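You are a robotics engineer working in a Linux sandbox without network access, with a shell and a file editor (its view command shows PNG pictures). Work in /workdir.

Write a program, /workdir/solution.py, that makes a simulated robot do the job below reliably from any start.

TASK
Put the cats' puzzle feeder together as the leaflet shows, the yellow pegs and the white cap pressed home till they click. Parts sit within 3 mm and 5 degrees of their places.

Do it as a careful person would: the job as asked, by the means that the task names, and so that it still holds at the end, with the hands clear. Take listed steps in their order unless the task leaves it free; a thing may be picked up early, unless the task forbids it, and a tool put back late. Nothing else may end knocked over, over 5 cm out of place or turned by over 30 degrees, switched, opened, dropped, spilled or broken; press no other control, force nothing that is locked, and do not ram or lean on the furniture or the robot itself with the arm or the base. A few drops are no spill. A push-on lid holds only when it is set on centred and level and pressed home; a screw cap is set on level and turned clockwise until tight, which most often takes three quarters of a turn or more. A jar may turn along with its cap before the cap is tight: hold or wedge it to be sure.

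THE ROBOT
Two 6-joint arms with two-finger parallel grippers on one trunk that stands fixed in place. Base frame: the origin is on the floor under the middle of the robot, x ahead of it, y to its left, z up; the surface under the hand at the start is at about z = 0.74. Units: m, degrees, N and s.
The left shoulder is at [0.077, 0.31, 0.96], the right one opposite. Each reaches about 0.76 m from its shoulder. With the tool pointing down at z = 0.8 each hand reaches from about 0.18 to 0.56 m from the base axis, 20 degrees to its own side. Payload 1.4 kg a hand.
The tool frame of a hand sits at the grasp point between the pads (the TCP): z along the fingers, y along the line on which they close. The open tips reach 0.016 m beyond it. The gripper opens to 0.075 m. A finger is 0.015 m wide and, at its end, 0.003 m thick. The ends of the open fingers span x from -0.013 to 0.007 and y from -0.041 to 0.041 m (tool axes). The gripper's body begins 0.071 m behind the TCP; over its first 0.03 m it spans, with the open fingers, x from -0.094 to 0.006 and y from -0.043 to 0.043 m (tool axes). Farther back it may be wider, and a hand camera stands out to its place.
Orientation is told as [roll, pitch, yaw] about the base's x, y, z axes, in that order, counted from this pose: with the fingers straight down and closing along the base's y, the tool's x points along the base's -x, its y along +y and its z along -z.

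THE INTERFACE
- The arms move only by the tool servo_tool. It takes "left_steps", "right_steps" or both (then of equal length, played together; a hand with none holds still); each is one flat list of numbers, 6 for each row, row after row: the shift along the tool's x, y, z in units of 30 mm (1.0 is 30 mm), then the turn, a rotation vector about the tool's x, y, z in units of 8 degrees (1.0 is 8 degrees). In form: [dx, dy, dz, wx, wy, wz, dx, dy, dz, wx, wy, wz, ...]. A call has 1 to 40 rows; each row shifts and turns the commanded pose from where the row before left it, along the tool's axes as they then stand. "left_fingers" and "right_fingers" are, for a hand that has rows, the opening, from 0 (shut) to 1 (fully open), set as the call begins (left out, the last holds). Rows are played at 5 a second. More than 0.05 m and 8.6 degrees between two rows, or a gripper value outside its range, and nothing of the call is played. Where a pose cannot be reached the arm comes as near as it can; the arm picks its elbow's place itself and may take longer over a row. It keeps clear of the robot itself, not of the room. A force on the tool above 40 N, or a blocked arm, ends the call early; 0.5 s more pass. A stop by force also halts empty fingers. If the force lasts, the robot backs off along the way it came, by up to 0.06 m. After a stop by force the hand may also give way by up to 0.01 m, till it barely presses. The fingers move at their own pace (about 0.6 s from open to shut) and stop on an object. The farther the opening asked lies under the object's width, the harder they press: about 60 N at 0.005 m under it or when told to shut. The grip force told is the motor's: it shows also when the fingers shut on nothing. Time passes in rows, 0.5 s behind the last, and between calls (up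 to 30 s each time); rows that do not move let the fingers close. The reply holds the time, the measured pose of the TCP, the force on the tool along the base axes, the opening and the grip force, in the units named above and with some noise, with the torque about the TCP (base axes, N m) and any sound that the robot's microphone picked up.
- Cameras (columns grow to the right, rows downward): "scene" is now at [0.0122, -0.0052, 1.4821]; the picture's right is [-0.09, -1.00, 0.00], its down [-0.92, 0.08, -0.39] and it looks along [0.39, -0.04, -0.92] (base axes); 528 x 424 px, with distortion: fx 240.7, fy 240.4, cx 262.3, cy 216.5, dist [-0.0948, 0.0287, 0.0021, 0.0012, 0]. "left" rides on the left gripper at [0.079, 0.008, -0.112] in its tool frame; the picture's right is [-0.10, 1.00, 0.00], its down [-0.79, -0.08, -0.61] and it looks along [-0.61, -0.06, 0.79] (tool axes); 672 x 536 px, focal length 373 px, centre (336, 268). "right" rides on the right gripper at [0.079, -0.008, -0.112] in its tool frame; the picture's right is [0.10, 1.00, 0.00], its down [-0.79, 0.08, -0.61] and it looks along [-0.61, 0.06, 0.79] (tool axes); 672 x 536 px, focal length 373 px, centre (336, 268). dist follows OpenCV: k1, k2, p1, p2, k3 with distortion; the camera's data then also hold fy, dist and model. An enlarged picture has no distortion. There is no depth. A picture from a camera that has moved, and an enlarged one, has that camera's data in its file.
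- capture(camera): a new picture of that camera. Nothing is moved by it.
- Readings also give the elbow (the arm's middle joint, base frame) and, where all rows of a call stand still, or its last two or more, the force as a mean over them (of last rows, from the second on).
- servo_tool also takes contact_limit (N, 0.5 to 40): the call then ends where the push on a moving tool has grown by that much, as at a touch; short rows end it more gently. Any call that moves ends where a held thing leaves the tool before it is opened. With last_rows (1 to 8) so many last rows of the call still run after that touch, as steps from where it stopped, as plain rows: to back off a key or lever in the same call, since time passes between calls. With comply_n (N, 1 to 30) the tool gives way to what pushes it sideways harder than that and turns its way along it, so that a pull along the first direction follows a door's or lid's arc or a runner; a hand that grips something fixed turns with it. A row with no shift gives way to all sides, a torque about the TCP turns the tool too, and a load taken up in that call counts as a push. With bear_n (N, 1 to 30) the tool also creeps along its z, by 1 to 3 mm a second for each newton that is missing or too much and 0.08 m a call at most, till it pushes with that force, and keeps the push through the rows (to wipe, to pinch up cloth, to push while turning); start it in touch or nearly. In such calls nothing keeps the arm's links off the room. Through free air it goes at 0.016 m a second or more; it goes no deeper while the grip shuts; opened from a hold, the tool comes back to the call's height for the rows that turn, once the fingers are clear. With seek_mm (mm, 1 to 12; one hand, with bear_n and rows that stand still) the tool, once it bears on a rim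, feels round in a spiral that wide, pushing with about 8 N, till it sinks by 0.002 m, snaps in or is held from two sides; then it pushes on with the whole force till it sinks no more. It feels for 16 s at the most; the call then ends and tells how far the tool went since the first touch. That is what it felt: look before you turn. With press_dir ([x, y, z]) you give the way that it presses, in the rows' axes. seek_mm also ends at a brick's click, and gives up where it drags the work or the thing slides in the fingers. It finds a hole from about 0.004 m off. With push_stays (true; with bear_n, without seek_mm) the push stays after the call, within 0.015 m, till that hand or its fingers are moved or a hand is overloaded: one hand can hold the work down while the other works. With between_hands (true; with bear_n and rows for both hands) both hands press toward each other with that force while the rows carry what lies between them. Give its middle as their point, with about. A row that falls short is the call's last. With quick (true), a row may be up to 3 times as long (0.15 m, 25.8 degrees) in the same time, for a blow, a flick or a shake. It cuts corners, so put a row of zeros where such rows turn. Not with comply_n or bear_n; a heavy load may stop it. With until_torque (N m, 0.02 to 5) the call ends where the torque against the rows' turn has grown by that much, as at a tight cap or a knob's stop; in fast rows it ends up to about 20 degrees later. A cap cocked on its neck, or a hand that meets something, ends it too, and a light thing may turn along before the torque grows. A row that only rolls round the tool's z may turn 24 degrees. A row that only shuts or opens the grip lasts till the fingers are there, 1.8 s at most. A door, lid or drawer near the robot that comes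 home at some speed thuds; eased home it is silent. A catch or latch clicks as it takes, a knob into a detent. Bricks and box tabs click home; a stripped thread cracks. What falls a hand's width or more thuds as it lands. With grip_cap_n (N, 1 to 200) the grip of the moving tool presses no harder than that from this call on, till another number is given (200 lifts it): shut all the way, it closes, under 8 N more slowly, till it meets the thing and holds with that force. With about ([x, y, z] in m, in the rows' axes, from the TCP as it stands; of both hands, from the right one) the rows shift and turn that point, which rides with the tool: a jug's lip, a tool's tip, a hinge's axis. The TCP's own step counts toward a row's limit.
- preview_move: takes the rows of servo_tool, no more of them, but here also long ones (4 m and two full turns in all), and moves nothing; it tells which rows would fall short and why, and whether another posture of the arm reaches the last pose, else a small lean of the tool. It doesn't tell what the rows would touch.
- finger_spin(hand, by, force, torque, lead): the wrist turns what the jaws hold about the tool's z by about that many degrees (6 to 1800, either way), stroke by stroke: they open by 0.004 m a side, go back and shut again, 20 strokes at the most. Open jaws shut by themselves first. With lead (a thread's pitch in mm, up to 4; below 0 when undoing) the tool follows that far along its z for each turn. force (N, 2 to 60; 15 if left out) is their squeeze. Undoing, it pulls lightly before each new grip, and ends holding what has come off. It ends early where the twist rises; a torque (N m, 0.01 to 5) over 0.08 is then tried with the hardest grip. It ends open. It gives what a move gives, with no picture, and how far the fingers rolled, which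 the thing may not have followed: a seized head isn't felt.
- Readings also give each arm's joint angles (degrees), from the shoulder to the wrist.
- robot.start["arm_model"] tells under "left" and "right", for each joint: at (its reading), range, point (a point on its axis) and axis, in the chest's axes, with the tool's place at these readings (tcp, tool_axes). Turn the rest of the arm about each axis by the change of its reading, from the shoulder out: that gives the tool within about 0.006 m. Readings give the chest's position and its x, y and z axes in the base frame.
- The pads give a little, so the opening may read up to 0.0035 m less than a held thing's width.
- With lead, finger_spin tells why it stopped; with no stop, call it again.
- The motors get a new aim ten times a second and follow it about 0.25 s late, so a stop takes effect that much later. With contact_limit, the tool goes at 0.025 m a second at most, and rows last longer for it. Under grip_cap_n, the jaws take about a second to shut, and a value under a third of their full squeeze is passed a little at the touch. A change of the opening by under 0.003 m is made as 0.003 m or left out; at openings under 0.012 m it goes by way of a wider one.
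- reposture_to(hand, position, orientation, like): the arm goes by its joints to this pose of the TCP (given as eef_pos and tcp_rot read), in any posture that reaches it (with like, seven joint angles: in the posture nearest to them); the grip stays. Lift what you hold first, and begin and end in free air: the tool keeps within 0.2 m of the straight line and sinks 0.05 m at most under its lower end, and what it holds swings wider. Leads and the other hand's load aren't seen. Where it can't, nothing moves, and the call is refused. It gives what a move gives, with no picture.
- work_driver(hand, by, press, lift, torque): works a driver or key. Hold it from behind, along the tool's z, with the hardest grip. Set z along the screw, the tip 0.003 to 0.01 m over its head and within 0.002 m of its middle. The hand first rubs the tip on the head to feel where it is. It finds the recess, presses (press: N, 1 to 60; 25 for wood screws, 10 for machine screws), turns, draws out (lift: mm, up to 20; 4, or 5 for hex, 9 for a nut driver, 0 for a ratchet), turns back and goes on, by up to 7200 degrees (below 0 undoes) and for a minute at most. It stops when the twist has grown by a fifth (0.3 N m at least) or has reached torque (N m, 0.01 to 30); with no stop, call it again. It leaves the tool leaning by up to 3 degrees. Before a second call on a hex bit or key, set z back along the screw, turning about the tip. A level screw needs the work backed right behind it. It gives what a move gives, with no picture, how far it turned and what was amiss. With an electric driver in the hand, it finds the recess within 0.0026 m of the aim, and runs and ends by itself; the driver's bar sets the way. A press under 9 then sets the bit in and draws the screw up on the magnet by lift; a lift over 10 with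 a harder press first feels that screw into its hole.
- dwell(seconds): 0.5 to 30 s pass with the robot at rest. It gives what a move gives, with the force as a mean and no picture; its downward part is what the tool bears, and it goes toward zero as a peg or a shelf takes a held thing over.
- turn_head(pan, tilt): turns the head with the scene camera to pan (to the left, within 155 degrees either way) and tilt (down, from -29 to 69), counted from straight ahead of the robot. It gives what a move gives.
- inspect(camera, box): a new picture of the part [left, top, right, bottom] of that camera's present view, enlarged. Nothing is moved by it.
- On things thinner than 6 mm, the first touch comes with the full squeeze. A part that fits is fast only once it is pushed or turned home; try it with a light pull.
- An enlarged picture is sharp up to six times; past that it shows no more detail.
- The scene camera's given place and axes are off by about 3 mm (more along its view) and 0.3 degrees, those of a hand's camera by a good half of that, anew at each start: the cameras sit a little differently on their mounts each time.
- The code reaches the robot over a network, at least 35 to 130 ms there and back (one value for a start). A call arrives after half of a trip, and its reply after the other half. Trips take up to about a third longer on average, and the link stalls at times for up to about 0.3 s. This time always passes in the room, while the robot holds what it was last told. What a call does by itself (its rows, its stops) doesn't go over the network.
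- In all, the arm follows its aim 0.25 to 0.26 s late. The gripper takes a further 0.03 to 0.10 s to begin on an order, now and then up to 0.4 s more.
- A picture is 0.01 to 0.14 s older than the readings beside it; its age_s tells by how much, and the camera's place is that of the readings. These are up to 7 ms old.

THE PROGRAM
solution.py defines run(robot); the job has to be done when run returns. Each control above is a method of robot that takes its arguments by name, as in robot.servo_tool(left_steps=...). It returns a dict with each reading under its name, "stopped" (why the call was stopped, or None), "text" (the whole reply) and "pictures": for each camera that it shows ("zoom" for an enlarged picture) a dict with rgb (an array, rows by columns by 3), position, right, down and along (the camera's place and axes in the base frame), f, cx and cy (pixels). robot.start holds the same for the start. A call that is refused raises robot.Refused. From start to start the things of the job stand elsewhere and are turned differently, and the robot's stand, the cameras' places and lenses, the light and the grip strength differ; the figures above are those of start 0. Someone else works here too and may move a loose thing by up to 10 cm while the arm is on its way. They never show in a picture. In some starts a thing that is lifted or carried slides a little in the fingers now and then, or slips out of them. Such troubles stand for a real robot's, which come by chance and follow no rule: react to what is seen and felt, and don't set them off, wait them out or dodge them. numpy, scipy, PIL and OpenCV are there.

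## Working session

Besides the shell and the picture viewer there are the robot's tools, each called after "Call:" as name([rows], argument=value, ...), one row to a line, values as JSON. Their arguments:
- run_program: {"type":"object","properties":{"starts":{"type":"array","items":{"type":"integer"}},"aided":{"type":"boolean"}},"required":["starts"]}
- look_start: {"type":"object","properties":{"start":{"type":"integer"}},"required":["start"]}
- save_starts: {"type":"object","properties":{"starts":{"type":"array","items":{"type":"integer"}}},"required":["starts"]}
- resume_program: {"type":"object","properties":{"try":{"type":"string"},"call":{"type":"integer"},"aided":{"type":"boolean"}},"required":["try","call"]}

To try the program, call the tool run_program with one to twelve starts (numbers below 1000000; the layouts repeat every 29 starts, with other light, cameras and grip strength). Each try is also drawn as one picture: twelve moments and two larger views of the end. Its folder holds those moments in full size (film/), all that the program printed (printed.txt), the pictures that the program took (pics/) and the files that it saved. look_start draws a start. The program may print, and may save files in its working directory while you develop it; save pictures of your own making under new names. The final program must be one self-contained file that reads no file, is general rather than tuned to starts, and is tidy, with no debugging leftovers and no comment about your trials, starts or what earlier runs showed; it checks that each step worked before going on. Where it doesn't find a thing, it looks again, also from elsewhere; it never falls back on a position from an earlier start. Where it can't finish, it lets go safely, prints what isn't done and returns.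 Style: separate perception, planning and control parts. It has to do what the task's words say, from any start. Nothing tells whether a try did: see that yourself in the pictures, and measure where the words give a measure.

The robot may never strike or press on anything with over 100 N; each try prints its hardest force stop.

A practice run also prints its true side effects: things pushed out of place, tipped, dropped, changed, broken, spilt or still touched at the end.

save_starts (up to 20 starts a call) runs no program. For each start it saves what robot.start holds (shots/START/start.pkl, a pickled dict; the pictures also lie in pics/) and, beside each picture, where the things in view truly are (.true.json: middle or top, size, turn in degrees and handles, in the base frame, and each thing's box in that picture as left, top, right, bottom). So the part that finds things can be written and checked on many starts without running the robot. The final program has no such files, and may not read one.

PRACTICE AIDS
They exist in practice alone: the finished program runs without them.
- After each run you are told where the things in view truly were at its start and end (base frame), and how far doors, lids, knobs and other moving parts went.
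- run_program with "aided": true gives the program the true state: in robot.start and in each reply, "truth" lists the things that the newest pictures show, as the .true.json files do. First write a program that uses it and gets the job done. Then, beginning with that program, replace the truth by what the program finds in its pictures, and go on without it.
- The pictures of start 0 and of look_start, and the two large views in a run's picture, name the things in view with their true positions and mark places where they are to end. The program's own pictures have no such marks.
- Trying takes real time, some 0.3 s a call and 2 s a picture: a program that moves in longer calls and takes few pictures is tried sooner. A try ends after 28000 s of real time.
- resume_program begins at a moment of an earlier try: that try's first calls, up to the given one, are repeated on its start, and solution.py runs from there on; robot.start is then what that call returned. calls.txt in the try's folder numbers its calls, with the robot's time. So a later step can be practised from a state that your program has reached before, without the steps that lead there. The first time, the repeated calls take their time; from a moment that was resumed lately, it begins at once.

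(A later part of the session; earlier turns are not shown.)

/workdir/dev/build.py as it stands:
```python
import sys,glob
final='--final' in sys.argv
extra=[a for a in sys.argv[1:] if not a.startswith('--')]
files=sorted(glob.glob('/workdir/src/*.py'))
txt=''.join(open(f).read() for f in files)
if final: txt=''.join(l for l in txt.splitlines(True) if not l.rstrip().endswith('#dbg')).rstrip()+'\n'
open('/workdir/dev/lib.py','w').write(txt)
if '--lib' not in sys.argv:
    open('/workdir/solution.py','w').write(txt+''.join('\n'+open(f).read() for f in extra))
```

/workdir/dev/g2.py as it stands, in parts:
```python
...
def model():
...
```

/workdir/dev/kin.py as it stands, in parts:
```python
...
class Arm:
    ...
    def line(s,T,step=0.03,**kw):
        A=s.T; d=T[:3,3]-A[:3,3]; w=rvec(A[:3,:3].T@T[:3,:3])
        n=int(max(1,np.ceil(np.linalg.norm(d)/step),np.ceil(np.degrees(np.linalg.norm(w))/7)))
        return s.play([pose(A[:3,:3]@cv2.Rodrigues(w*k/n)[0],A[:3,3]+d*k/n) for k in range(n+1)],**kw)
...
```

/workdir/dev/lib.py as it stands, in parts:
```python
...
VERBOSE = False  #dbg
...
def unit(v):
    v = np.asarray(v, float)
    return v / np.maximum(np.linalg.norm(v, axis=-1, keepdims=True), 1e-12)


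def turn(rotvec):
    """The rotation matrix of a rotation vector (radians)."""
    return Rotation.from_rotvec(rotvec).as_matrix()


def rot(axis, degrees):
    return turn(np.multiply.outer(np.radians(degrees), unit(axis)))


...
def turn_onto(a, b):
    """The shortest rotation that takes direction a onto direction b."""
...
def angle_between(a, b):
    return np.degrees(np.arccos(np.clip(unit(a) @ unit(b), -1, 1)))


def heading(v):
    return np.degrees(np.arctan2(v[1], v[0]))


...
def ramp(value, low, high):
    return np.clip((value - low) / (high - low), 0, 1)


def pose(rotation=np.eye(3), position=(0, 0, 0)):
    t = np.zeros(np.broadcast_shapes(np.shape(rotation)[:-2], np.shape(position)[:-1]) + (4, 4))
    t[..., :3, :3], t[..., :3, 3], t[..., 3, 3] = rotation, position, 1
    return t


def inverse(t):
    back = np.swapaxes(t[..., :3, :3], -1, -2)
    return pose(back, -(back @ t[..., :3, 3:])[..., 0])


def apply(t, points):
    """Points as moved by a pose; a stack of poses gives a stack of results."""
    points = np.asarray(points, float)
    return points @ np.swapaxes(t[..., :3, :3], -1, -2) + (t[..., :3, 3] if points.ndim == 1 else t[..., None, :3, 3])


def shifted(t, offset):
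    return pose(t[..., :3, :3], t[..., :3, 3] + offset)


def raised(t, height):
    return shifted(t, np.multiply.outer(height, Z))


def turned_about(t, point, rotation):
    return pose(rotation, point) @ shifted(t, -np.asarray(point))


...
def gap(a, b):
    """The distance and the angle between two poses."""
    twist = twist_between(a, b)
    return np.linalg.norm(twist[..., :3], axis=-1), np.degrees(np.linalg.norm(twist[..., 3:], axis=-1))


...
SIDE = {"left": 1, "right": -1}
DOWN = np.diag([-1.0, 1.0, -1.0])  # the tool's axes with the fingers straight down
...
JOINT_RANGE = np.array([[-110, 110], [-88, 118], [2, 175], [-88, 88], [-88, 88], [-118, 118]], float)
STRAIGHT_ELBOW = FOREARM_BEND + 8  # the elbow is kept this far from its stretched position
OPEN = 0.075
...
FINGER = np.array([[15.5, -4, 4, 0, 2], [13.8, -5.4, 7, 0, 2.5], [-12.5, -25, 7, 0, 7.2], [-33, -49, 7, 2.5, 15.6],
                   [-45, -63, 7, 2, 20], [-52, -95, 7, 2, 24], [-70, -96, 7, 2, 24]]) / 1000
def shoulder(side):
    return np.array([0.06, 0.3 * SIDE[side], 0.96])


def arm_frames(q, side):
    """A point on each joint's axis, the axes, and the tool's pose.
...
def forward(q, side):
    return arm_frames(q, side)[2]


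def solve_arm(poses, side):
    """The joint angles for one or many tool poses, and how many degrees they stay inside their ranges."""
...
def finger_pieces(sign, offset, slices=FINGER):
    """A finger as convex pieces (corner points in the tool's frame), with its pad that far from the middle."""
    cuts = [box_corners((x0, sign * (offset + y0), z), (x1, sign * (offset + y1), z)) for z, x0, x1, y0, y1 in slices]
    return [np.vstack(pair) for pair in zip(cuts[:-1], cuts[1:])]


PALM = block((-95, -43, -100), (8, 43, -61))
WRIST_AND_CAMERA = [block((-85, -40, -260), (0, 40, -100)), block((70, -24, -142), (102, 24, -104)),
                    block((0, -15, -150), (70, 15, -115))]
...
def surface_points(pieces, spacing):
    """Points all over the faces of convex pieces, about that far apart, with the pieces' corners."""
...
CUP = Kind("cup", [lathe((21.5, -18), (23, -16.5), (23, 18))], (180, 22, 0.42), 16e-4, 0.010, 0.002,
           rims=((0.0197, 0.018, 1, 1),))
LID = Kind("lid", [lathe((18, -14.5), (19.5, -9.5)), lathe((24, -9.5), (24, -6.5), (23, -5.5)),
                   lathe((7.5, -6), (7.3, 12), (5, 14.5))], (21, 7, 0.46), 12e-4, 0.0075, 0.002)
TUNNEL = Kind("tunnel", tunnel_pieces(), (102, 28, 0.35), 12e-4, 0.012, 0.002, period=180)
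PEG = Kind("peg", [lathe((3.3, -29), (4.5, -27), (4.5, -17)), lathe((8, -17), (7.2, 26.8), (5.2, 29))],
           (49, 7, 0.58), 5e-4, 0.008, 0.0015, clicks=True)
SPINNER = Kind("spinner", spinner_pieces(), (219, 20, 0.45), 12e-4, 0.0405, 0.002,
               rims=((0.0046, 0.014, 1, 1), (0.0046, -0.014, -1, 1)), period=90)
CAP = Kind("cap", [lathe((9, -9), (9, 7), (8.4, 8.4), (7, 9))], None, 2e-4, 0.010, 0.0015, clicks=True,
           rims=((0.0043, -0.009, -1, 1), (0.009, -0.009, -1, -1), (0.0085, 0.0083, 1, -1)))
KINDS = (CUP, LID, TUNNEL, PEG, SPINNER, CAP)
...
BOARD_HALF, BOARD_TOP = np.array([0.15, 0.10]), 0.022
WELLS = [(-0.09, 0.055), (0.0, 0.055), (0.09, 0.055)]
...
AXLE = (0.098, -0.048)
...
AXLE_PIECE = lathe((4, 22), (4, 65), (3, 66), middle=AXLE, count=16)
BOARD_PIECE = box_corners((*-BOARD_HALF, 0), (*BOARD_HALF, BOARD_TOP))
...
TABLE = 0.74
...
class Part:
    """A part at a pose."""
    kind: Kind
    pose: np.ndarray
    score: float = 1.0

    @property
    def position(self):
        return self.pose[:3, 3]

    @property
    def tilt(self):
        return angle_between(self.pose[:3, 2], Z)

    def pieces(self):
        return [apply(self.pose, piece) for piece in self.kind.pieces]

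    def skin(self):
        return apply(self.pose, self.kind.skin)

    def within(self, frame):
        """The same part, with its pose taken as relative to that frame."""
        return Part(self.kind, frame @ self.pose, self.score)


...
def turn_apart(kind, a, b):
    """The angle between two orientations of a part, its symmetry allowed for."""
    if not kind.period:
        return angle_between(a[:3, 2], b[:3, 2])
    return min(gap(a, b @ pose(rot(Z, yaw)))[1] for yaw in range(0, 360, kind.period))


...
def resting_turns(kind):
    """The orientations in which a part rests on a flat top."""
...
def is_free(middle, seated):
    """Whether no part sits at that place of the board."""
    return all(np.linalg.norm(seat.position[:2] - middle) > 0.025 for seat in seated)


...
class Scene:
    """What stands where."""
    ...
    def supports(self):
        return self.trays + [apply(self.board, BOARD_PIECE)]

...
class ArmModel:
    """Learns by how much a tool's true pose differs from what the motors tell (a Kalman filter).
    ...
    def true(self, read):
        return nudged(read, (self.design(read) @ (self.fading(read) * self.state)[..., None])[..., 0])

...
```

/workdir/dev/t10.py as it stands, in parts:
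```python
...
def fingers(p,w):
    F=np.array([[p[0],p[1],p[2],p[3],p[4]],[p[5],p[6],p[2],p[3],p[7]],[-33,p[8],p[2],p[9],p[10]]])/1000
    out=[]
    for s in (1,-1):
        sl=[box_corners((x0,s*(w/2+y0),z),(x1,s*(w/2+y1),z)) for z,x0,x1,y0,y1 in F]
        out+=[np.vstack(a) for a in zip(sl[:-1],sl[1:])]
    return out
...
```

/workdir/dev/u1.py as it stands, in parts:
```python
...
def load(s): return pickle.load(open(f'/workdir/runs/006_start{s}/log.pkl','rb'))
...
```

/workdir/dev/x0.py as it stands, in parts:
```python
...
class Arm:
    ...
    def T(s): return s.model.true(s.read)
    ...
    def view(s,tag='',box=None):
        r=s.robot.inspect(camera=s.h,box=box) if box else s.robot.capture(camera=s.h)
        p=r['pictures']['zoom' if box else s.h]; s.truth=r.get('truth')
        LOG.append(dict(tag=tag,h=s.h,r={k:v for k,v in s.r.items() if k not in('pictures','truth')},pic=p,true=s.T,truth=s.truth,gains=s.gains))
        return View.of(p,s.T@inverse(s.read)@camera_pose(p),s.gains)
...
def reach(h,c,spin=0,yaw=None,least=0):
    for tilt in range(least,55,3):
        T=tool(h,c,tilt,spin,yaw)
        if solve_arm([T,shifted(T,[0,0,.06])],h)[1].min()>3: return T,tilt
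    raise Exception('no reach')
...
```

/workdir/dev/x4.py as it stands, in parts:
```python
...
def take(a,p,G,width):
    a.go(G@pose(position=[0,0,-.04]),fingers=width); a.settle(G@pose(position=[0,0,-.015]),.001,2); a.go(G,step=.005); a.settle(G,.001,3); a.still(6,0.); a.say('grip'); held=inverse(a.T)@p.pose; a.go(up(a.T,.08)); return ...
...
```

View /workdir/v/m.png

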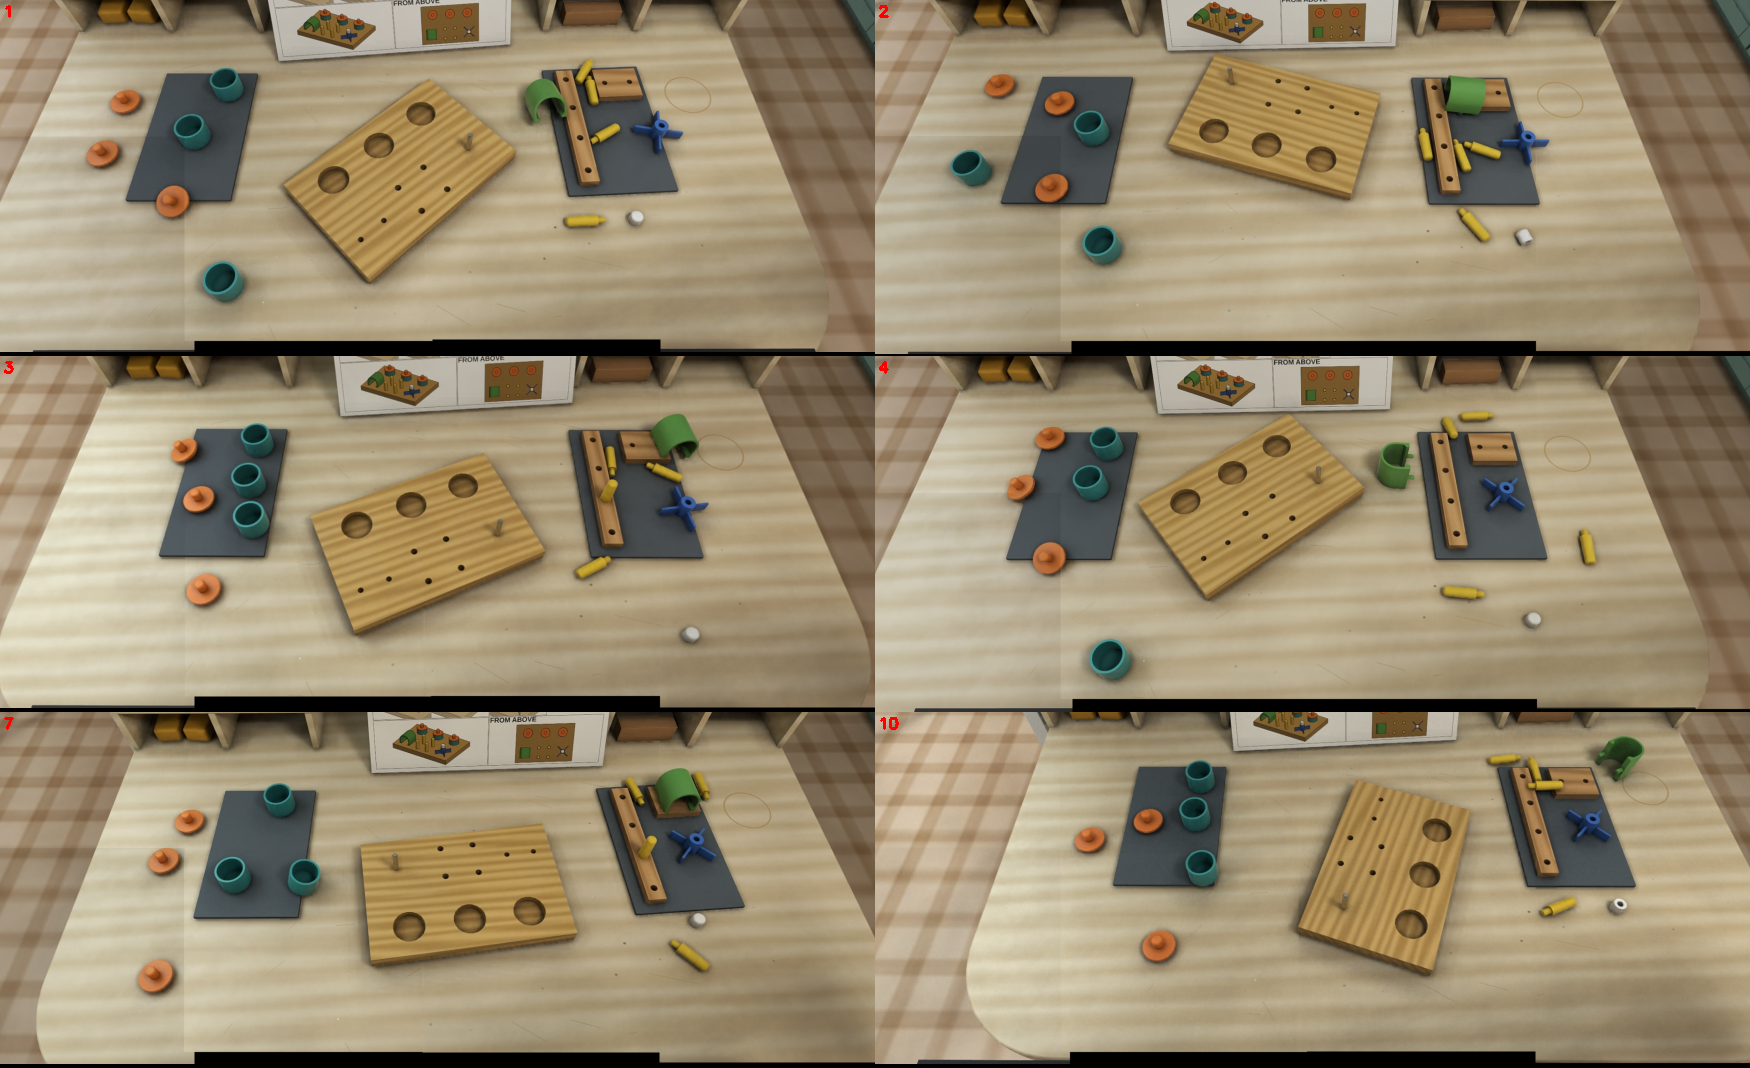

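```bash
cd /workdir && cat > src/g_planning.py <<'E'
# ======================================================================================================================
# Planning: room to move
# ======================================================================================================================

TIP_POINTS = surface_points(finger_pieces(1, 0, FINGER[:3]), 0.0035)
SHANK_POINTS = surface_points(finger_pieces(1, 0, FINGER[2:]), 0.008)
BODY_POINTS = surface_points([PALM] + WRIST_AND_CAMERA, 0.014)
AXLE_POINTS = surface_points([AXLE_PIECE], 0.003)
LENS = np.array([0.079, 0, -0.112])
RELEASE = 0.016  # by how much the fingers open to let go
NO_WAY = -1000.0  # the merit of what can't be done; what is easy has a merit near zero


def paired(points, width):
    """Points of one finger, for both fingers at that opening."""
    one = points + width / 2 * Y
    return np.vstack([one, one * (1, -1, 1)])


def hand_points(width):
    return np.vstack([paired(TIP_POINTS, width), paired(SHANK_POINTS, width), BODY_POINTS])


def backed(tool, distance):
    return shifted(tool, -distance * tool[..., :3, 2])


def way_in(tool):
    """The direction from which the fingers come down on both sides of a part: up, as far as their planes allow."""
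    return unit(Z - tool[..., 2:3, 1] * tool[..., :3, 1])


class Relief:
    """A map of how high the things on the table reach."""
    LOW, GRAIN, SHAPE = np.array([-0.2, -0.9]), 0.002, (600, 900)

    def __init__(self, boxes, clouds):
        heights = np.full(self.SHAPE, TABLE, np.float32)
        for box in sorted(boxes, key=lambda b: b[:, 2].max()):
            cv2.fillConvexPoly(heights, cv2.convexHull(np.int32(np.stack(self.cells(box)[::-1], 1))), box[:, 2].max())
        for cloud in clouds:
            np.maximum.at(heights, self.cells(cloud), cloud[:, 2])
        self.maps = {0: cv2.morphologyEx(heights, cv2.MORPH_CLOSE, np.ones((2, 2)))}

    @classmethod
    def of(cls, scene, without=None):
        parts = [seat.within(scene.board) for seat in scene.seated] + [p for p in scene.loose if p is not without]
        return cls(scene.supports() + scene.walls, [apply(scene.board, AXLE_POINTS)] + [p.skin() for p in parts])

    def cells(self, points):
        return tuple(np.clip(np.rint((points[..., k] - self.LOW[k]) / self.GRAIN), 0, self.SHAPE[k] - 1).astype(int)
                     for k in (0, 1))

    def above(self, points, margin=0):
        """How high each point is above the highest thing within the margin round it."""
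        if margin not in self.maps:
            self.maps[margin] = cv2.dilate(self.maps[0], np.ones([2 * round(margin / self.GRAIN) + 1] * 2))
        return points[..., 2] - self.maps[margin][self.cells(points)]

    def room(self, tools, points, margin=0):
        """For each pose of a tool, the least height of its points."""
        return self.above(apply(tools, points), margin).min(-1)

    def body_room(self, tools, width):
        """The room to spare under a hand, its fingertips left out."""
        return np.minimum(self.room(tools, paired(SHANK_POINTS, width), 0.004) - 0.002,
                          self.room(tools, BODY_POINTS, 0.008) - 0.003)


def room_merit(room, plenty):
    return np.where(room > 0, -0.8 * ramp(room, plenty, 0) ** 2, NO_WAY)


def posture_merit(model, tools, lift=0.05, load=0.3):
    """Rates tool poses by the reach to spare, there and higher up, and by the wrist's lever for a push downward."""
    read = model.read(tools, 1)
    q, margin = solve_arm(read, model.side)
    margin = np.minimum(margin, solve_arm(raised(read, lift), model.side)[1] + 2)
    lever = np.linalg.norm((arm_frames(q, model.side)[0][..., 3, :] - read[..., :3, 3])[..., :2], axis=-1)
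    merit = -ramp(margin, 13, 2) ** 2 - load * (lever / 0.11) ** 2 - 0.15 * (q[..., 5] / 90) ** 2
    return np.where(margin > 2, merit, NO_WAY)


def attainable(q):
    """Joint angles brought within their ranges."""
    low = np.maximum(JOINT_RANGE[:, 0], np.where(np.arange(6) == 2, STRAIGHT_ELBOW, -np.inf))
    return np.clip(q, low, JOINT_RANGE[:, 1])


def joint_way(side, start, goal):
    """Poses on the way from one read pose to another on which the joints turn evenly."""
    first, last = (attainable(solve_arm(end, side)[0]) for end in (start, goal))
    for count in itertools.count(2):
        poses = forward(np.linspace(first, last, count), side)
        distance, angle = gap(poses[:-1], poses[1:])
        if distance.max() < 0.035 and angle.max() < 7.5:
            return poses


def clear_level(model, start, goal, relief, points):
    """The lowest height of the TCP at which a hand's points pass from over one pose to over another."""
    for level in np.arange(min(start[2, 3], goal[2, 3]), 1.05, 0.012):
        ends = [model.read(raised(end, max(level - end[2, 3], 0)), 2) for end in (start, goal)]
        if relief.room(model.true(joint_way(model.side, *ends)), points, 0.02).min() > 0.022:
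            break
    return level


def facing(side, point, tilt, spin):
    """A tool's axes, tilted forward from straight down toward a point and spun about the fingers."""
    return rot(Z, heading(point - shoulder(side))) @ rot(Y, -np.asarray(tilt)) @ rot(Z, spin) @ DOWN


def vantage(model, relief, point, distance, spin=0, least_tilt=0):
    """A pose from which the hand's camera sees a point at about that distance beyond the fingers; or None."""
    tools = backed(pose(facing(model.side, point, np.arange(least_tilt, 50, 5), spin), point), distance)
    fit = (posture_merit(model, tools, 0.03, 0) > -0.5) & (relief.room(tools, hand_points(OPEN), 0.02) > 0.035)
    return tools[np.argmax(fit)] if fit.any() else None


# ======================================================================================================================
# Planning: grips
# ======================================================================================================================

GRIP = np.dtype([("tool", float, (4, 4)), ("width", float), ("bite", float), ("merit", float), ("family", "U60"),
                 ("seats", bool), ("gives", bool)])
ALL_ROUND = range(0, 360, 15)


def grips_at(point, width, bites, closing=Y, spins=ALL_ROUND, period=15, merit=0.0, seats=False, gives=False):
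    """The grips at a point of a part (in millimetres), from all round the line on which the fingers close.

    A bite is how far beyond the TCP that point lies. The grips of a family differ only by the part's symmetry.
    seats and gives tell whether they leave the part free to be seated, or to be taken by the other hand.
    """
    records = []
    for bite, pitch in itertools.product(bites, range(-180, 180, 10)):
        tool = backed(pose(turn_onto(Y, closing) @ rot(Y, -pitch) @ DOWN, np.array(point) / 1000), bite / 1000)
        records += [(turned @ tool, width / 1000, bite / 1000, merit - 0.08 * (bite - bites[0]),
                     str((*np.rint([*point, *closing]).tolist(), bite, pitch, spin % period)),
                     seats and abs(pitch) <= 30, gives) for spin, turned in zip(spins, pose(rot(Z, spins)))]
    return records


def tunnel_grips():
    turned = dict(spins=(0, 180), period=180)
    records = []
    for y in (-14, 0, 14):
        records += grips_at((0, y, -3), 53, [8], X, merit=-0.02 * abs(y), seats=True, gives=y != 0, **turned)
    for x, z in ((0, 25), (-23, 8), (23, 8)):
        records += grips_at((x, 0, z), 56, [8], merit=-0.5, seats=x == 0, **turned)
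    for angle, y, sign in itertools.product(range(0, 181, 30), (-20, 20), (1, -1)):
        spoke = rot(Y, -angle) @ X
        records += grips_at(25 * spoke + (0, y, 2.5), 3.3, [10], sign * spoke, merit=-0.5, gives=True, **turned)
    return records


def grip_table(records):
    return np.array(records, GRIP).view(np.recarray)


GRIPS = {
    CUP: grip_table(grips_at((0, 0, 8), 46, [8], seats=True)),
    LID: grip_table(grips_at((0, 0, 6), 15, [9], seats=True) + grips_at((0, 0, -8), 48, [10], merit=-0.8, gives=True)),
    TUNNEL: grip_table(tunnel_grips()),
    PEG: grip_table(grips_at((0, 0, 17), 15, [10, 13], seats=True) + grips_at((0, 0, 6), 15.5, [10, 13], merit=-0.1)
                    + grips_at((0, 0, -9), 16, [10, 13], gives=True)
                    + grips_at((0, 0, -3), 16, [10, 13], merit=-0.3, gives=True)
                    + [grip for end in (Z, -Z) for grip in grips_at((0, 0, 0), 58, [11], end, [0], merit=-0.6)]),
    SPINNER: grip_table(grips_at((0, 0, 9), 22, [8, 11], period=90, seats=True)
                        + grips_at((28, 0, -5), 4, [10], spins=range(0, 360, 90), period=90, merit=-0.5, gives=True)),
    CAP: grip_table(grips_at((0, 0, 2), 18, [9, 12], seats=True) + grips_at((0, 0, -2), 18, [9, 12], merit=-0.1)),
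}
SKINS = {kind: KDTree(kind.skin) for kind in KINDS}

# How far from a part a finger is tried; and, by the number of these gaps that are free, where it goes and its merit.
# A finger that comes down on a part's shoulder wedges it aside.
FINGER_GAPS = np.array([-2, 1, 4, 8, 12]) / 1000
FINGER_PLACES = np.array([0, -2.5, 0, 2, 4.5, 7]) / 1000
FINGER_MERITS = np.array([NO_WAY, -1.6, -0.9, -0.4, -0.1, 0])

# How a part may be set down: what points up in its frame, by how much that may be off, and the turnovers still due.
RESTS = {CUP: [(Z, 20, 0), (X, 20, 1)], LID: [(Z, 35, 0)], TUNNEL: [(rot(X, -23) @ Z, 17, 0), (Y, 15, 1)],
         PEG: [(X, 35, 0)], SPINNER: [(Z, 35, 0), (X, 25, 1)], CAP: [(Z, 24, 0), (X, 24, 1)]}


def levelled(part):
    """A part's pose; a round one is spun so that its y is level."""
    if part.kind.period:
        return part.pose
    return pose(rot(Z, heading(part.pose[:3, 2])) @ rot(Y, part.tilt), part.position)


def touches(kind, tools, points):
    """Whether a hand's points meet a part, for each pose of the tool in the part's frame."""
    return np.isfinite(SKINS[kind].query(apply(tools, points), distance_upper_bound=0.0026)[0]).any(-1)


def rest_merit(kind, rotations):
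    """Rates the orientations in which a part might be let go on the table."""
    x, y, z = np.abs(rotations[..., 2, 0]), np.abs(rotations[..., 2, 1]), rotations[..., 2, 2]
    up = np.stack([x, y, z] if kind is TUNNEL else [np.hypot(x, y), 0 * z, z], -1)
    offs = [(angle_between(up, rest) / tolerance, due) for rest, tolerance, due in RESTS[kind]]
    return np.max([np.where(off < 1, -0.7 * off ** 2 - 3 * due, NO_WAY) for off, due in offs], 0)


def gripped(part, tool, grip):
    """A part in the tool's frame, once the fingers have shut on it and brought it into line."""
    held = inverse(tool) @ part.pose
    bite = apply(held @ grip.tool, grip.bite * Z)
    held = turned_about(held, bite, turn_onto((held @ grip.tool)[:3, 1], Y))
    return Part(part.kind, shifted(held, -bite[1] * Y))


def followed(part, seen):
    """The motion that takes a part to where it was seen; a round one isn't spun about its axis."""
    rotation = (seen.pose @ inverse(part.pose))[:3, :3]
    if not part.kind.period:
        rotation = turn_onto(part.pose[:3, 2], seen.pose[:3, 2])
    return pose(rotation, seen.position - rotation @ part.position)


# ======================================================================================================================
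# Planning: how a part gets to its seat
# ======================================================================================================================

@dataclass(eq=False)
class Move:
    """A pose for one hand's tool."""
    merit: float = NO_WAY
    side: str = None
    tool: np.ndarray = None

    def __bool__(self):
        return bool(self.merit > NO_WAY / 2)


@dataclass(eq=False)
class Pick(Move):
    """Taking a part: with which grip, and how far the fingers are open before."""
    part: Part = None
    grip: np.record = None
    opening: float = OPEN


class Seating(Move):
    """The pose in which the held part is seated."""


class PutDown(Move):
    """The pose in which the held part is let go on the table."""


@dataclass(eq=False)
class Handover(Move):
    """The pose in which the held part is offered, and how the other hand takes it."""
    taking: Pick = None


def best_of(sort, side, merits, tools):
    return sort(merits.max(), side, tools[np.argmax(merits)]) if len(merits) else sort()


def by_merit(move):
    return move.merit


def other_side(side):
    return "left" if side == "right" else "right"


class Planner:
    """Plans the way of one loose part to one seat: directly, through the other hand, or by way of the table."""
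    HANDOVER_COST, PUT_DOWN_COST = 1.0, 2.5
    MEETINGS = [(x, 0, z) for x in (0.30, 0.37) for z in (0.86, 0.90)]

    def __init__(self, scene, part, seat, models):
        self.scene, self.part, self.kind, self.models = scene, part, part.kind, models
        self.seat, self.relief = seat.within(scene.board), Relief.of(scene, part)
        self.seating_merits = {}

    def picks(self, side, skew):
        """The best way to pick the part up for each family of grips, with the fingers that far askew."""
        part = Part(self.kind, levelled(self.part))
        grips, tools = GRIPS[self.kind], part.pose @ GRIPS[self.kind].tool
        keep = (np.abs(tools[:, 2, 1]) < 0.42) & (tools[:, 2, 2] < -0.45)
        grips, tools = grips[keep], tools[keep]
        bites = tools[:, :3, 3] + grips.bite[:, None] * tools[:, :3, 2]
        tools = turned_about(tools, bites, rot(Z, skew))
        upper = part.skin()[part.skin()[:, 2] > part.position[2]]
        merits = (grips.merit + posture_merit(self.models[side], tools, load=0.15) - 3 * tools[:, 2, 1] ** 2
                  - abs(skew) / 25 - 6 * np.mean(self.relief.above(upper) < -0.004))
        grips, tools, merits = (values[merits > NO_WAY / 2] for values in (grips, tools, merits))
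        places = []
        for sign in (1, -1):
            free = [self.relief.room(shifted(tools, sign * (grips.width / 2 + gap_)[:, None] * tools[:, :3, 1]),
                                     TIP_POINTS * (1, sign, 1)) > 0.0005 for gap_ in FINGER_GAPS]
            count = np.cumprod(free, 0).sum(0)
            merits += FINGER_MERITS[count] * (1 + abs(skew) / 10)
            places.append(FINGER_PLACES[count])
        merits[places[0] + places[1] < 0.0015] = NO_WAY
        openings = np.minimum(grips.width + places[0] + places[1], OPEN)
        centred = shifted(tools, (places[0] - places[1])[:, None] / 2 * tools[:, :3, 1])
        best = {}
        for k in np.argsort(-merits)[:np.sum(merits > NO_WAY / 2)]:
            if grips.family[k] in best and best[grips.family[k]].merit >= merits[k]:
                continue
            merit = merits[k] + room_merit(self.relief.body_room(centred[k], openings[k]), 0.015)
            way = inverse(part.pose) @ shifted(tools[k], np.outer([0, 0.008, 0.016, 0.03], way_in(tools[k])))
            if (merit > best.get(grips.family[k], Move()).merit + 1e-6 and merit > NO_WAY / 2
                    and not touches(self.kind, way, hand_points(grips.width[k] + 0.009 + abs(skew) / 3000)).any()):
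                best[grips.family[k]] = Pick(merit, side, centred[k], part, grips[k], openings[k])
        return list(best.values())

    def seating(self, side, held, width):
        """How a hand seats the part that it holds (given in the tool's frame)."""
        tools = self.seat.pose @ pose(rot(Z, range(0, 360, self.kind.period or 10))) @ inverse(held.pose)
        merits = posture_merit(self.models[side], tools, self.kind.depth + 0.04, 0.9 if self.kind.clicks else 0.4)
        tools, merits = tools[merits > NO_WAY / 2], merits[merits > NO_WAY / 2]
        merits += room_merit(self.relief.room(tools, paired(TIP_POINTS, width + RELEASE), 0.002), 0.003)
        merits += room_merit(self.relief.body_room(tools, width + RELEASE), 0.015)
        entry = self.seat.entry
        sights = entry + np.linspace(0.15, 0.7, 20)[:, None] * (apply(tools, LENS) - entry)[:, None]
        merits -= 0.6 * (self.relief.above(sights, 0.004).min(-1, initial=1) < 0)
        return best_of(Seating, side, merits - NO_WAY ** 2 * (angle_between(held.pose[:3, 2], -Z) > 42), tools)

    def seating_merit(self, side, grip):
        if (side, grip.family) not in self.seating_merits:
            seating = self.seating(side, Part(self.kind, inverse(grip.tool)), grip.width) if grip.seats else Move()
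            self.seating_merits[side, grip.family] = seating.merit
        return self.seating_merits[side, grip.family]

    def seating_grips(self, side):
        """The grips with which a hand seats the part well; their merit is that of seating it."""
        grips = GRIPS[self.kind][GRIPS[self.kind].seats].copy()
        grips.merit += [self.seating_merit(side, grip) for grip in grips]
        return grips[grips.merit > max(grips.merit.max() - 0.25, NO_WAY / 2)]

    def handover(self, side, held, width):
        """How a hand passes the part that it holds to the other hand."""
        taker = other_side(side)
        grips = self.seating_grips(taker)
        giver = KDTree(np.vstack([hand_points(width), hand_points(width + RELEASE)]))
        takings = []
        for grip in grips:
            tool, points = held.pose @ grip.tool, hand_points(grip.width + RELEASE)
            space = giver.query(apply(backed(tool, np.array([[0], [0.03]])), points), distance_upper_bound=0.012)[0].min()
            if space > 0.005 and not touches(self.kind, grip.tool, hand_points(grip.width + 0.009)):
                takings.append(Pick(grip.merit - 0.8 * ramp(space, 0.012, 0.005), taker, tool, held, grip,
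                                    min(grip.width + RELEASE, OPEN)))
        tilt, spin, lean = np.array(list(itertools.product(range(-15, 76, 15), range(-105, 106, 15), range(0, 76, 15)))).T
        offers = np.concatenate([pose(rot(X, -lean * SIDE[side]) @ facing(side, np.array(point), tilt, spin), point)
                                 for point in self.MEETINGS]) @ pose(position=-held.position)
        merits = self.meeting_merit(side, offers, width)
        offers, merits = offers[merits > NO_WAY / 2], merits[merits > NO_WAY / 2]
        best = Handover()
        for taking in sorted(takings, key=by_merit, reverse=True)[:24]:
            totals = merits + taking.merit - self.HANDOVER_COST
            hopeful = totals > best.merit
            totals[hopeful] += self.meeting_merit(taker, offers[hopeful] @ taking.tool, taking.opening)
            if totals.max(initial=NO_WAY) > max(best.merit, NO_WAY / 2):
                best = Handover(totals.max(), side, offers[np.argmax(totals)], taking)
        return best

    def meeting_merit(self, side, tools, width):
        """Rates a hand's poses for a handover: within easy reach, low, and with its wrist on its own side."""
        margin = np.minimum(solve_arm(tools, side)[1], solve_arm(backed(tools, 0.06), side)[1])
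        outward = apply(tools, (-0.04, 0, -0.17))[:, 1] * SIDE[side]
        merits = np.where((margin > 9) & (outward > 0.04) & (tools[:, 2, 2] < 0), 0.0, NO_WAY)
        fit = merits == 0
        merits[fit] = (room_merit(self.relief.room(tools[fit], hand_points(width)[::7], 0.02) - 0.02, 0.02)
                       - 0.5 * ramp(margin[fit], 25, 9) ** 2 - 0.3 * ramp(outward[fit], 0.12, 0.04)
                       - 2 * (tools[fit, 2, 3] - 0.85))
        return merits

    def free_spots(self, side):
        """Clear places on the table, and how well they suit the hand that is to pick the part up again."""
        server = max(SIDE, key=lambda s: self.seating_grips(s).merit.max(initial=NO_WAY))
        fetcher = other_side(server) if self.kind is PEG else server
        spots = np.array(list(itertools.product(np.arange(0.27, 0.55, 0.025), np.arange(-0.5, 0.51, 0.025), [TABLE])))
        inland = [cv2.pointPolygonTest(np.float32(self.scene.table[:, :2]), spot[:2], True) for spot in spots.tolist()]
        merits = (-4 * np.abs(reach_to(fetcher, spots) - 0.33) - 8 * np.maximum(reach_to(side, spots) - 0.45, 0)
                  - 0.5 * ramp(np.array(inland), 0.13, 0.07) - 0.4 * (self.relief.above(spots, 0.08) < -0.002))
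        merits[(np.array(inland) < 0.06) | (self.relief.above(spots, round(self.kind.radius + 0.02, 2)) < -0.002)] = NO_WAY
        best = np.argsort(-merits)[:6]
        return spots[best], merits[best]

    def put_down(self, side, held, width):
        """How a hand sets the part down where, and turned so that, it is easier to take."""
        yaw, tilt, roll = np.array(list(itertools.product(ALL_ROUND, range(-35, 51, 5), (-15, 0, 15)))).T
        turns = pose(rot(Z, yaw) @ rot(Y, -tilt) @ rot(X, roll) @ DOWN)
        rests = rest_merit(self.kind, turns @ held.pose) - np.abs(roll) / 50 - self.PUT_DOWN_COST
        turns, rests = turns[rests > NO_WAY / 2], rests[rests > NO_WAY / 2]
        feet = apply(turns, held.position)
        feet[:, 2] = apply(turns, held.skin())[..., 2].min(-1, initial=1)
        spots, spot_merits = self.free_spots(side)
        tools = shifted(turns, spots[:, None] - feet).reshape(-1, 4, 4)
        merits = np.add.outer(spot_merits, rests).ravel() + posture_merit(self.models[side], tools, load=0.1)
        tools, merits = tools[merits > NO_WAY / 2], merits[merits > NO_WAY / 2]
        merits += room_merit(self.relief.room(tools, paired(TIP_POINTS, width + RELEASE)) + 0.001, 0.002)
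        merits += room_merit(self.relief.body_room(tools, width + RELEASE), 0.012)
        return best_of(PutDown, side, merits, tools)

    def onward(self, side, held, width):
        """The best next move with the part in a hand."""
        best = self.seating(side, held, width)
        if best.merit < -self.HANDOVER_COST and self.kind not in (CUP, CAP):
            best = max(best, self.handover(side, held, width), key=by_merit)
        if best.merit < -self.PUT_DOWN_COST:
            best = max(best, self.put_down(side, held, width), key=by_merit)
        return best


def reach_to(side, points):
    return np.linalg.norm((points - shoulder(side))[..., :2], axis=-1)


def choose_pick(planners, failed):
    """The planner and the pick that promise the best way to the seat; picks like those that failed count less."""
    best, best_merit = (None, Pick()), NO_WAY / 2
    for skews in ([0], [-20, 20]):
        options = [(planner, pick) for planner in planners for side in SIDE for skew in skews
                   for pick in planner.picks(side, skew)]
        for (_, pick), tool in itertools.product(options, failed):
            distance, angle = gap(pick.tool, tool)
            pick.merit -= 0.8 * ramp(distance + angle / 1000, 0.06, 0.0)
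        options.sort(key=lambda option: -option[1].merit)
        routes = [(Planner.seating, 0, [o for o in options if o[1].grip.seats]),
                  (Planner.handover, Planner.HANDOVER_COST, [o for o in options if o[1].grip.gives][:10]),
                  (Planner.put_down, Planner.PUT_DOWN_COST, options[:40])]
        for onward, cost, fitting in routes:
            for planner, pick in fitting:
                if pick.merit - cost > best_merit + 0.2:
                    held = Part(planner.kind, inverse(pick.grip.tool))
                    merit = pick.merit + onward(planner, pick.side, held, pick.grip.width).merit
                    if VERBOSE: print('   ', onward.__name__, pick.side, pick.grip.family, round(pick.merit, 2), round(merit, 2))  #dbg
                    if merit > best_merit:
                        best, best_merit = (planner, pick), merit
        if best_merit > -4:
            break
    return best


# ======================================================================================================================
# Planning: the order of work, and drawing the board near
# ======================================================================================================================

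# Which hand usually seats each kind, and how far from its shoulder it does so with ease.
SERVERS = {CUP: ("left", 0.54), LID: ("left", 0.54), TUNNEL: ("right", 0.50), PEG: ("left", 0.50),
           SPINNER: ("right", 0.51), CAP: ("right", 0.51)}

# Where the board can be pinched: at the axle, and by the walls round its wells.
AXLE_HANDLE = grips_at((98, -48, 44), 8, [8], spins=[0])
BOARD_DRAG = 0.125  # the radius at which the board's friction acts against turning


def next_seat(scene):
    """Of the leaflet's first unfinished step, the seat that is farthest away; None once all is done."""
    due = [seat for seat in SEATS if seat not in scene.seated]
    return max((seat for seat in due if seat.kind is due[0].kind), default=None,
               key=lambda seat: reach_to(SERVERS[seat.kind][0], seat.within(scene.board).position))


def remoteness(boards, seated):
    """By how much the farthest empty seats lie beyond easy reach, for poses of the board."""
    beyond = [reach_to(SERVERS[seat.kind][0], apply(boards, seat.position)) - SERVERS[seat.kind][1]
              for seat in SEATS if seat not in seated]
    return 0.015 * np.log(np.sum(np.exp(np.array(beyond) / 0.015), 0) / 2)


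def board_handles(seated):
    """Where the board can be pinched: by the axle, or by the walls round empty wells.

    Gives the middle, the width, the ways in which the fingers can close, and how far they may be tilted.
    """
    handles = [((*AXLE, 0.044), 0.008, ALL_ROUND, 40)] if is_free(AXLE, seated) else []
    if all(is_free(well, seated) for well in WELLS):
        handles += [((x, 0.0893, 0.021), 0.0213, (0, 180), 20) for x, _ in WELLS]
        handles += [((x, 0.055, 0.021), width, (90, 270), 20)
                    for x, width in ((-0.1318, 0.0363), (-0.045, 0.0426), (0.045, 0.0426), (0.1318, 0.0363))]
    return handles


def trailed(board, handle, shifts, steps=12):
    """The board's poses while it is drawn along each shift by a handle that lets it swivel."""
    boards = [np.broadcast_to(board, (len(shifts), 4, 4))]
    for _ in range(steps):
        point = apply(boards[-1], handle)
        lever = (point - boards[-1][:, :3, 3]) * (1, 1, 0)
        swivel = np.cross(lever, shifts / steps) / (BOARD_DRAG ** 2 + np.sum(lever ** 2, -1, keepdims=True))
        boards.append(shifted(turned_about(boards[-1], point, turn(swivel)), shifts / steps))
    return np.stack(boards, 1)


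@dataclass(eq=False)
class Drag(Move):
    """Pinching the board, and the motions that draw it near."""
    width: float = 0.0
    motions: np.ndarray = None


def plan_drag(scene, models):
    """The drag that brings the empty seats best within reach without the board's meeting anything."""
    relief = Relief.of(scene)
    beside_board = [part.skin() for part in scene.loose if part.position[2] < TABLE + BOARD_TOP + 0.005
                    or np.any(np.abs(apply(inverse(scene.board), part.position)[:2]) > BOARD_HALF)]
    ground = Relief(scene.trays + scene.walls, beside_board)
    outline = surface_points([BOARD_PIECE * (1, 1, 0) + (0, 0, 1e-5) * (BOARD_PIECE > 0)], 0.012)
    outline = outline[np.any(np.abs(outline[:, :2]) > BOARD_HALF - 0.004, 1)]
    shifts = np.array(list(itertools.product(np.arange(-0.24, 0.061, 0.015), np.arange(-0.18, 0.181, 0.015), [0])))
    front = scene.table[:, 0].min()
    best = Drag()
    for middle, width, spins, steepest in board_handles(scene.seated):
        boards = trailed(scene.board, np.array(middle), shifts)
        swept = apply(boards[:, 2::2], outline)
        merits = (-25 * np.maximum(remoteness(boards[:, -1], scene.seated), -0.01) - np.linalg.norm(shifts, axis=1)
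                  - 0.5 * (ground.above(swept[:, -1], 0.026).min(-1) < -0.002))
        merits[(ground.above(swept, 0.008).min((1, 2)) < -0.002) | (swept[:, -1, :, 0].min(-1) < front + 0.02)] = NO_WAY
        chosen = np.argsort(-merits)[:40]
        motions, merits = boards[chosen] @ inverse(scene.board), merits[chosen]
        spin, tilt = np.array(list(itertools.product(spins, range(-20, steepest + 1, 10)))).T
        tools = scene.board @ backed(pose(rot(Z, spin) @ rot(Y, -tilt) @ DOWN, middle), 0.009)
        for side in SIDE:
            starts = (posture_merit(models[side], tools, load=0.15) - np.abs(tilt) / steepest * 0.3
                      + room_merit(relief.body_room(tools, width + RELEASE), 0.01))
            for k in np.argsort(-starts)[:min(6, np.sum(starts > NO_WAY / 2))]:
                ends = motions[:, -1] @ tools[k]
                totals = (merits + 0.4 * (starts[k] + posture_merit(models[side], ends, load=0.15))
                          + room_merit(ground.body_room(ends, width + RELEASE), 0.01))
                if totals.max() > max(best.merit, NO_WAY / 4):
                    best = Drag(totals.max(), side, tools[k], width, motions[np.argmax(totals)])
    return best


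E
python3 - <<'E'
import re
p='/workdir/src/g_planning.py'; s=open(p).read()
s=s.replace('''# Where the board can be pinched: at the axle, and by the walls round its wells.
AXLE_HANDLE = grips_at((98, -48, 44), 8, [8], spins=[0])
''','')
open(p,'w').write(s)
p='/workdir/src/c_things.py'; s=open(p).read()
s=s.replace('''    def pieces(self):
        return [apply(self.pose, piece) for piece in self.kind.pieces]
''','''    @property
    def foot(self):
        return apply(self.pose, self.kind.bottom * Z)

    @property
    def entry(self):
        """Where the foot of a part that is seated so begins to go in."""
        return self.foot + self.kind.depth * Z

    def pieces(self):
        return [apply(self.pose, piece) for piece in self.kind.pieces]
''')
open(p,'w').write(s)
E
cat > dev/p1.py <<'E'
from lib import *
import lib,sys
K={k.name:k for k in KINDS}
def get(s):
    B,parts,trays,walls,table=pickle.load(open('/workdir/dev/scenes.pkl','rb'))[s]
    return Scene(B,[],[Part(K[n],p) for n,p in parts],trays,walls,table)
def desc(side,T):
    q,m=solve_arm(T,side); return f"{side[0]} tilt{angle_between(T[:3,2],-Z):.0f} spin{q[5]:.0f} lean{q[4]:.0f} m{m:.0f}"
def simulate(sc,models={h:ArmModel(h) for h in SIDE},kinds=KINDS):
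    for i in range(3):
        r0=remoteness(sc.board,[])
        if r0<.02: break
        t=time.time(); d=plan_drag(sc,models)
        if not d: print(' no drag',r0); break
        nb=d.motions[-1]@sc.board
        print(f" drag {r0:.3f}->{remoteness(nb,[]):.3f} {desc(d.side,d.tool)} w{d.width} to {nb[:2,3].round(2)} {heading(nb[:3,0]):.0f} merit{d.merit:.2f} {time.time()-t:.1f}s"); sc.board=nb
    n=0
    while (seat:=next_seat(sc)) and n<22:
        n+=1; t=time.time()
        if seat.kind not in kinds:
            sc.seated.append(seat); sc.loose.remove([p for p in sc.loose if p.kind is seat.kind][0]); continue
        pl,pick=choose_pick([Planner(sc,p,seat,models) for p in sc.loose if p.kind is seat.kind],[])
        if not pick:
            print(' NO PICK',seat.kind.name); sc.seated.append(seat); sc.loose.remove([p for p in sc.loose if p.kind is seat.kind][0]); continue
        held=gripped(pick.part,pick.tool,pick.grip); mv=pl.onward(pick.side,held,pick.grip.width)
        txt=f" {seat.kind.name} r{reach_to(pick.side,pick.part.position):.2f} t{pick.part.tilt:.0f} {pick.merit:.1f} {desc(pick.side,pick.tool)} w{pick.grip.width*1000:.0f}+{(pick.opening-pick.grip.width)*1000:.0f} | {type(mv).__name__} {mv.merit:.1f} "
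        if mv: txt+=desc(mv.side,mv.tool)
        if isinstance(mv,Handover) and mv:
            txt+=' / '+desc(mv.taking.side,mv.tool@mv.taking.tool); g=mv.taking.grip
            mv=pl.onward(mv.taking.side,Part(seat.kind,inverse(g.tool)),g.width); txt+=f" | {type(mv).__name__} {mv.merit:.1f} "+desc(mv.side,mv.tool)
        sc.loose.remove(pl.part)
        if isinstance(mv,PutDown) and mv:
            P=mv.tool@held.pose; k=seat.kind
            R=min(resting_turns(k),key=lambda R:turn_apart(k,pose(R),P)); p=Part(k,pose(R,P[:3,3])); p.pose=raised(p.pose,TABLE-p.skin()[:,2].min()); sc.loose.append(p); txt+=f" -> {p.position[:2].round(2)} t{angle_between(P[:3,2],Z):.0f}/{p.tilt:.0f}"
        else: sc.seated.append(seat)
        print(txt,f"{time.time()-t:.1f}s")
if __name__=='__main__':
    for s in map(int,sys.argv[1:]): print(s); simulate(get(s))
E
cd dev && python3 build.py --lib && time python3 p1.py 1 10
```

```text
1
 drag 0.033->-0.011 l tilt0 spin-25 lean0 m28 w0.0213 to [0.41 0.05] -26 merit0.14 0.2s
 cup r0.46 t1 -0.0 l tilt11 spin4 lean1 m27 w46+14 | Seating -0.2 l tilt10 spin-3 lean-0 m11 0.1s
 cup r0.21 t1 -0.0 l tilt10 spin-6 lean-1 m27 w46+14 | Seating -0.0 l tilt10 spin2 lean0 m33 0.1s
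 cup r0.55 t1 -0.0 l tilt20 spin-1 lean-1 m13 w46+14 | Seating -0.1 l tilt20 spin-2 lean-1 m46 0.0s
 lid r0.48 t1 -0.0 l tilt21 spin-3 lean-1 m33 w15+14 | Seating -0.1 l tilt20 spin-3 lean-1 m23 0.1s
 lid r0.35 t17 -0.0 l tilt17 spin-8 lean-2 m50 w15+14 | Seating -0.1 l tilt0 spin2 lean0 m24 0.1s
 lid r0.57 t2 -0.1 l tilt32 spin18 lean11 m23 w15+14 | Seating -0.2 l tilt30 spin-61 lean-27 m48 0.0s
 tunnel r0.52 t22 -0.6 r tilt11 spin-4 lean-8 m10 w53+14 | Seating -0.2 r tilt30 spin8 lean4 m50 0.2s
 peg r0.46 t96 -0.1 r tilt14 spin-58 lean-12 m30 w16+14 | Handover -1.1 r tilt64 spin25 lean58 m30 / l tilt62 spin-39 lean-60 m28 | Seating -0.0 l tilt10 spin-2 lean-0 m23 0.6s
 peg r0.32 t85 -0.2 r tilt5 spin-90 lean-5 m28 w16+14 | Handover -1.2 r tilt36 spin-82 lean36 m36 / l tilt56 spin-17 lean-10 m36 | Seating -0.0 l tilt10 spin2 lean0 m26 0.9s
 peg r0.55 t87 -6.4 r tilt23 spin17 lean-10 m22 w15+2 | PutDown -2.7 r tilt20 spin0 lean0 m32 -> [ 0.32 -0.15] t85/90 0.8s
 peg r0.30 t90 -0.0 r tilt10 spin0 lean0 m50 w16+14 | Handover -1.2 r tilt36 spin-82 lean36 m36 / l tilt56 spin-17 lean-10 m36 | Seating -0.0 l tilt10 spin0 lean0 m33 0.5s
 peg r0.59 t87 -1.5 r tilt22 spin-35 lean3 m12 w15+4 | PutDown -2.6 r tilt20 spin0 lean0 m32 -> [ 0.32 -0.15] t90/90 0.7s
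 peg r0.30 t90 -0.0 r tilt10 spin0 lean0 m50 w16+14 | Handover -1.2 r tilt36 spin-82 lean36 m36 / l tilt56 spin-17 lean-10 m36 | Seating -0.0 l tilt10 spin3 lean1 m36 0.5s
 spinner r0.47 t0 -0.0 r tilt10 spin43 lean7 m25 w22+14 | Seating -0.0 r tilt10 spin30 lean5 m19 0.3s
 cap r0.31 t3 -0.0 r tilt13 spin-3 lean-2 m48 w18+14 | Seating -0.0 r tilt10 spin1 lean0 m18 0.1s
10
 drag 0.174->0.000 r tilt10 spin-24 lean-4 m23 w0.0213 to [ 0.35 -0.03] 109 merit-0.41 0.3s
 cup r0.44 t0 -0.0 l tilt10 spin-4 lean-0 m31 w46+14 | Seating -0.2 l tilt10 spin2 lean0 m11 0.1s
 cup r0.53 t1 -0.0 l tilt21 spin1 lean1 m20 w46+14 | Seating -0.1 l tilt20 spin-0 lean-0 m40 0.1s
 cup r0.61 t1 -0.2 l tilt39 spin26 lean20 m15 w46+14 | Seating -0.3 l tilt40 spin-74 lean-39 m44 0.2s
 lid r0.31 t2 -0.0 l tilt18 spin5 lean2 m40 w15+14 | Seating -0.1 l tilt20 spin-3 lean-1 m23 0.2s
 lid r0.48 t0 -0.0 l tilt10 spin-5 lean-1 m22 w15+14 | Seating -0.0 l tilt10 spin4 lean1 m32 0.1s
 lid r0.52 t1 -0.0 l tilt21 spin-4 lean-1 m25 w15+14 | Seating -0.1 l tilt20 spin-4 lean-2 m50 0.0s
 NO PICK tunnel
 peg r0.36 t92 -0.1 r tilt18 spin-55 lean-15 m48 w16+14 | Handover -1.1 r tilt56 spin50 lean35 m41 / l tilt67 spin-48 lean-48 m35 | Seating -0.0 l tilt10 spin1 lean0 m14 0.5s
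 peg r0.59 t93 -0.4 r tilt31 spin-78 lean-24 m14 w16+14 | Handover -1.1 r tilt56 spin50 lean35 m41 / l tilt76 spin5 lean-53 m34 | Seating -0.0 l tilt10 spin-3 lean-1 m21 0.3s
 peg r0.64 t90 -1.8 r tilt40 spin10 lean9 m19 w15+2 | PutDown -2.6 r tilt35 spin8 lean6 m23 -> [ 0.32 -0.5 ] t85/90 0.8s
 peg r0.33 t90 -0.0 r tilt10 spin7 lean1 m48 w16+14 | Handover -1.1 r tilt36 spin-82 lean36 m36 / l tilt56 spin-17 lean-10 m36 | Seating -0.0 l tilt10 spin-2 lean-0 m26 0.4s
 peg r0.66 t88 -7.2 r tilt50 spin-59 lean-37 m4 w15+5 | PutDown -2.6 r tilt40 spin-43 lean-30 m28 -> [ 0.32 -0.5 ] t85/90 0.5s
 peg r0.33 t90 -0.0 r tilt10 spin-38 lean-6 m48 w16+14 | Handover -1.1 r tilt36 spin-82 lean36 m36 / l tilt56 spin-17 lean-10 m36 | Seating -0.0 l tilt10 spin4 lean1 m31 0.4s
 spinner r0.53 t1 -0.0 r tilt19 spin18 lean7 m18 w22+14 | Seating -0.1 r tilt20 spin-31 lean-11 m29 0.1s
 cap r0.40 t179 -0.4 r tilt30 spin-59 lean26 m28 w18+14 | PutDown -5.9 r tilt45 spin41 lean33 m27 -> [ 0.32 -0.5 ] t105/90 1.6s
 cap r0.33 t90 -0.3 r tilt30 spin24 lean-13 m17 w18+14 | PutDown -2.9 r tilt45 spin40 lean33 m27 -> [ 0.32 -0.5 ] t15/0 4.1s
 cap r0.33 t0 -0.0 r tilt10 spin-7 lean-1 m49 w18+14 | Seating -0.0 r tilt10 spin3 lean1 m20 0.1s
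real	0m16.438s
user	0m15.853s
sys	0m0.664s
```

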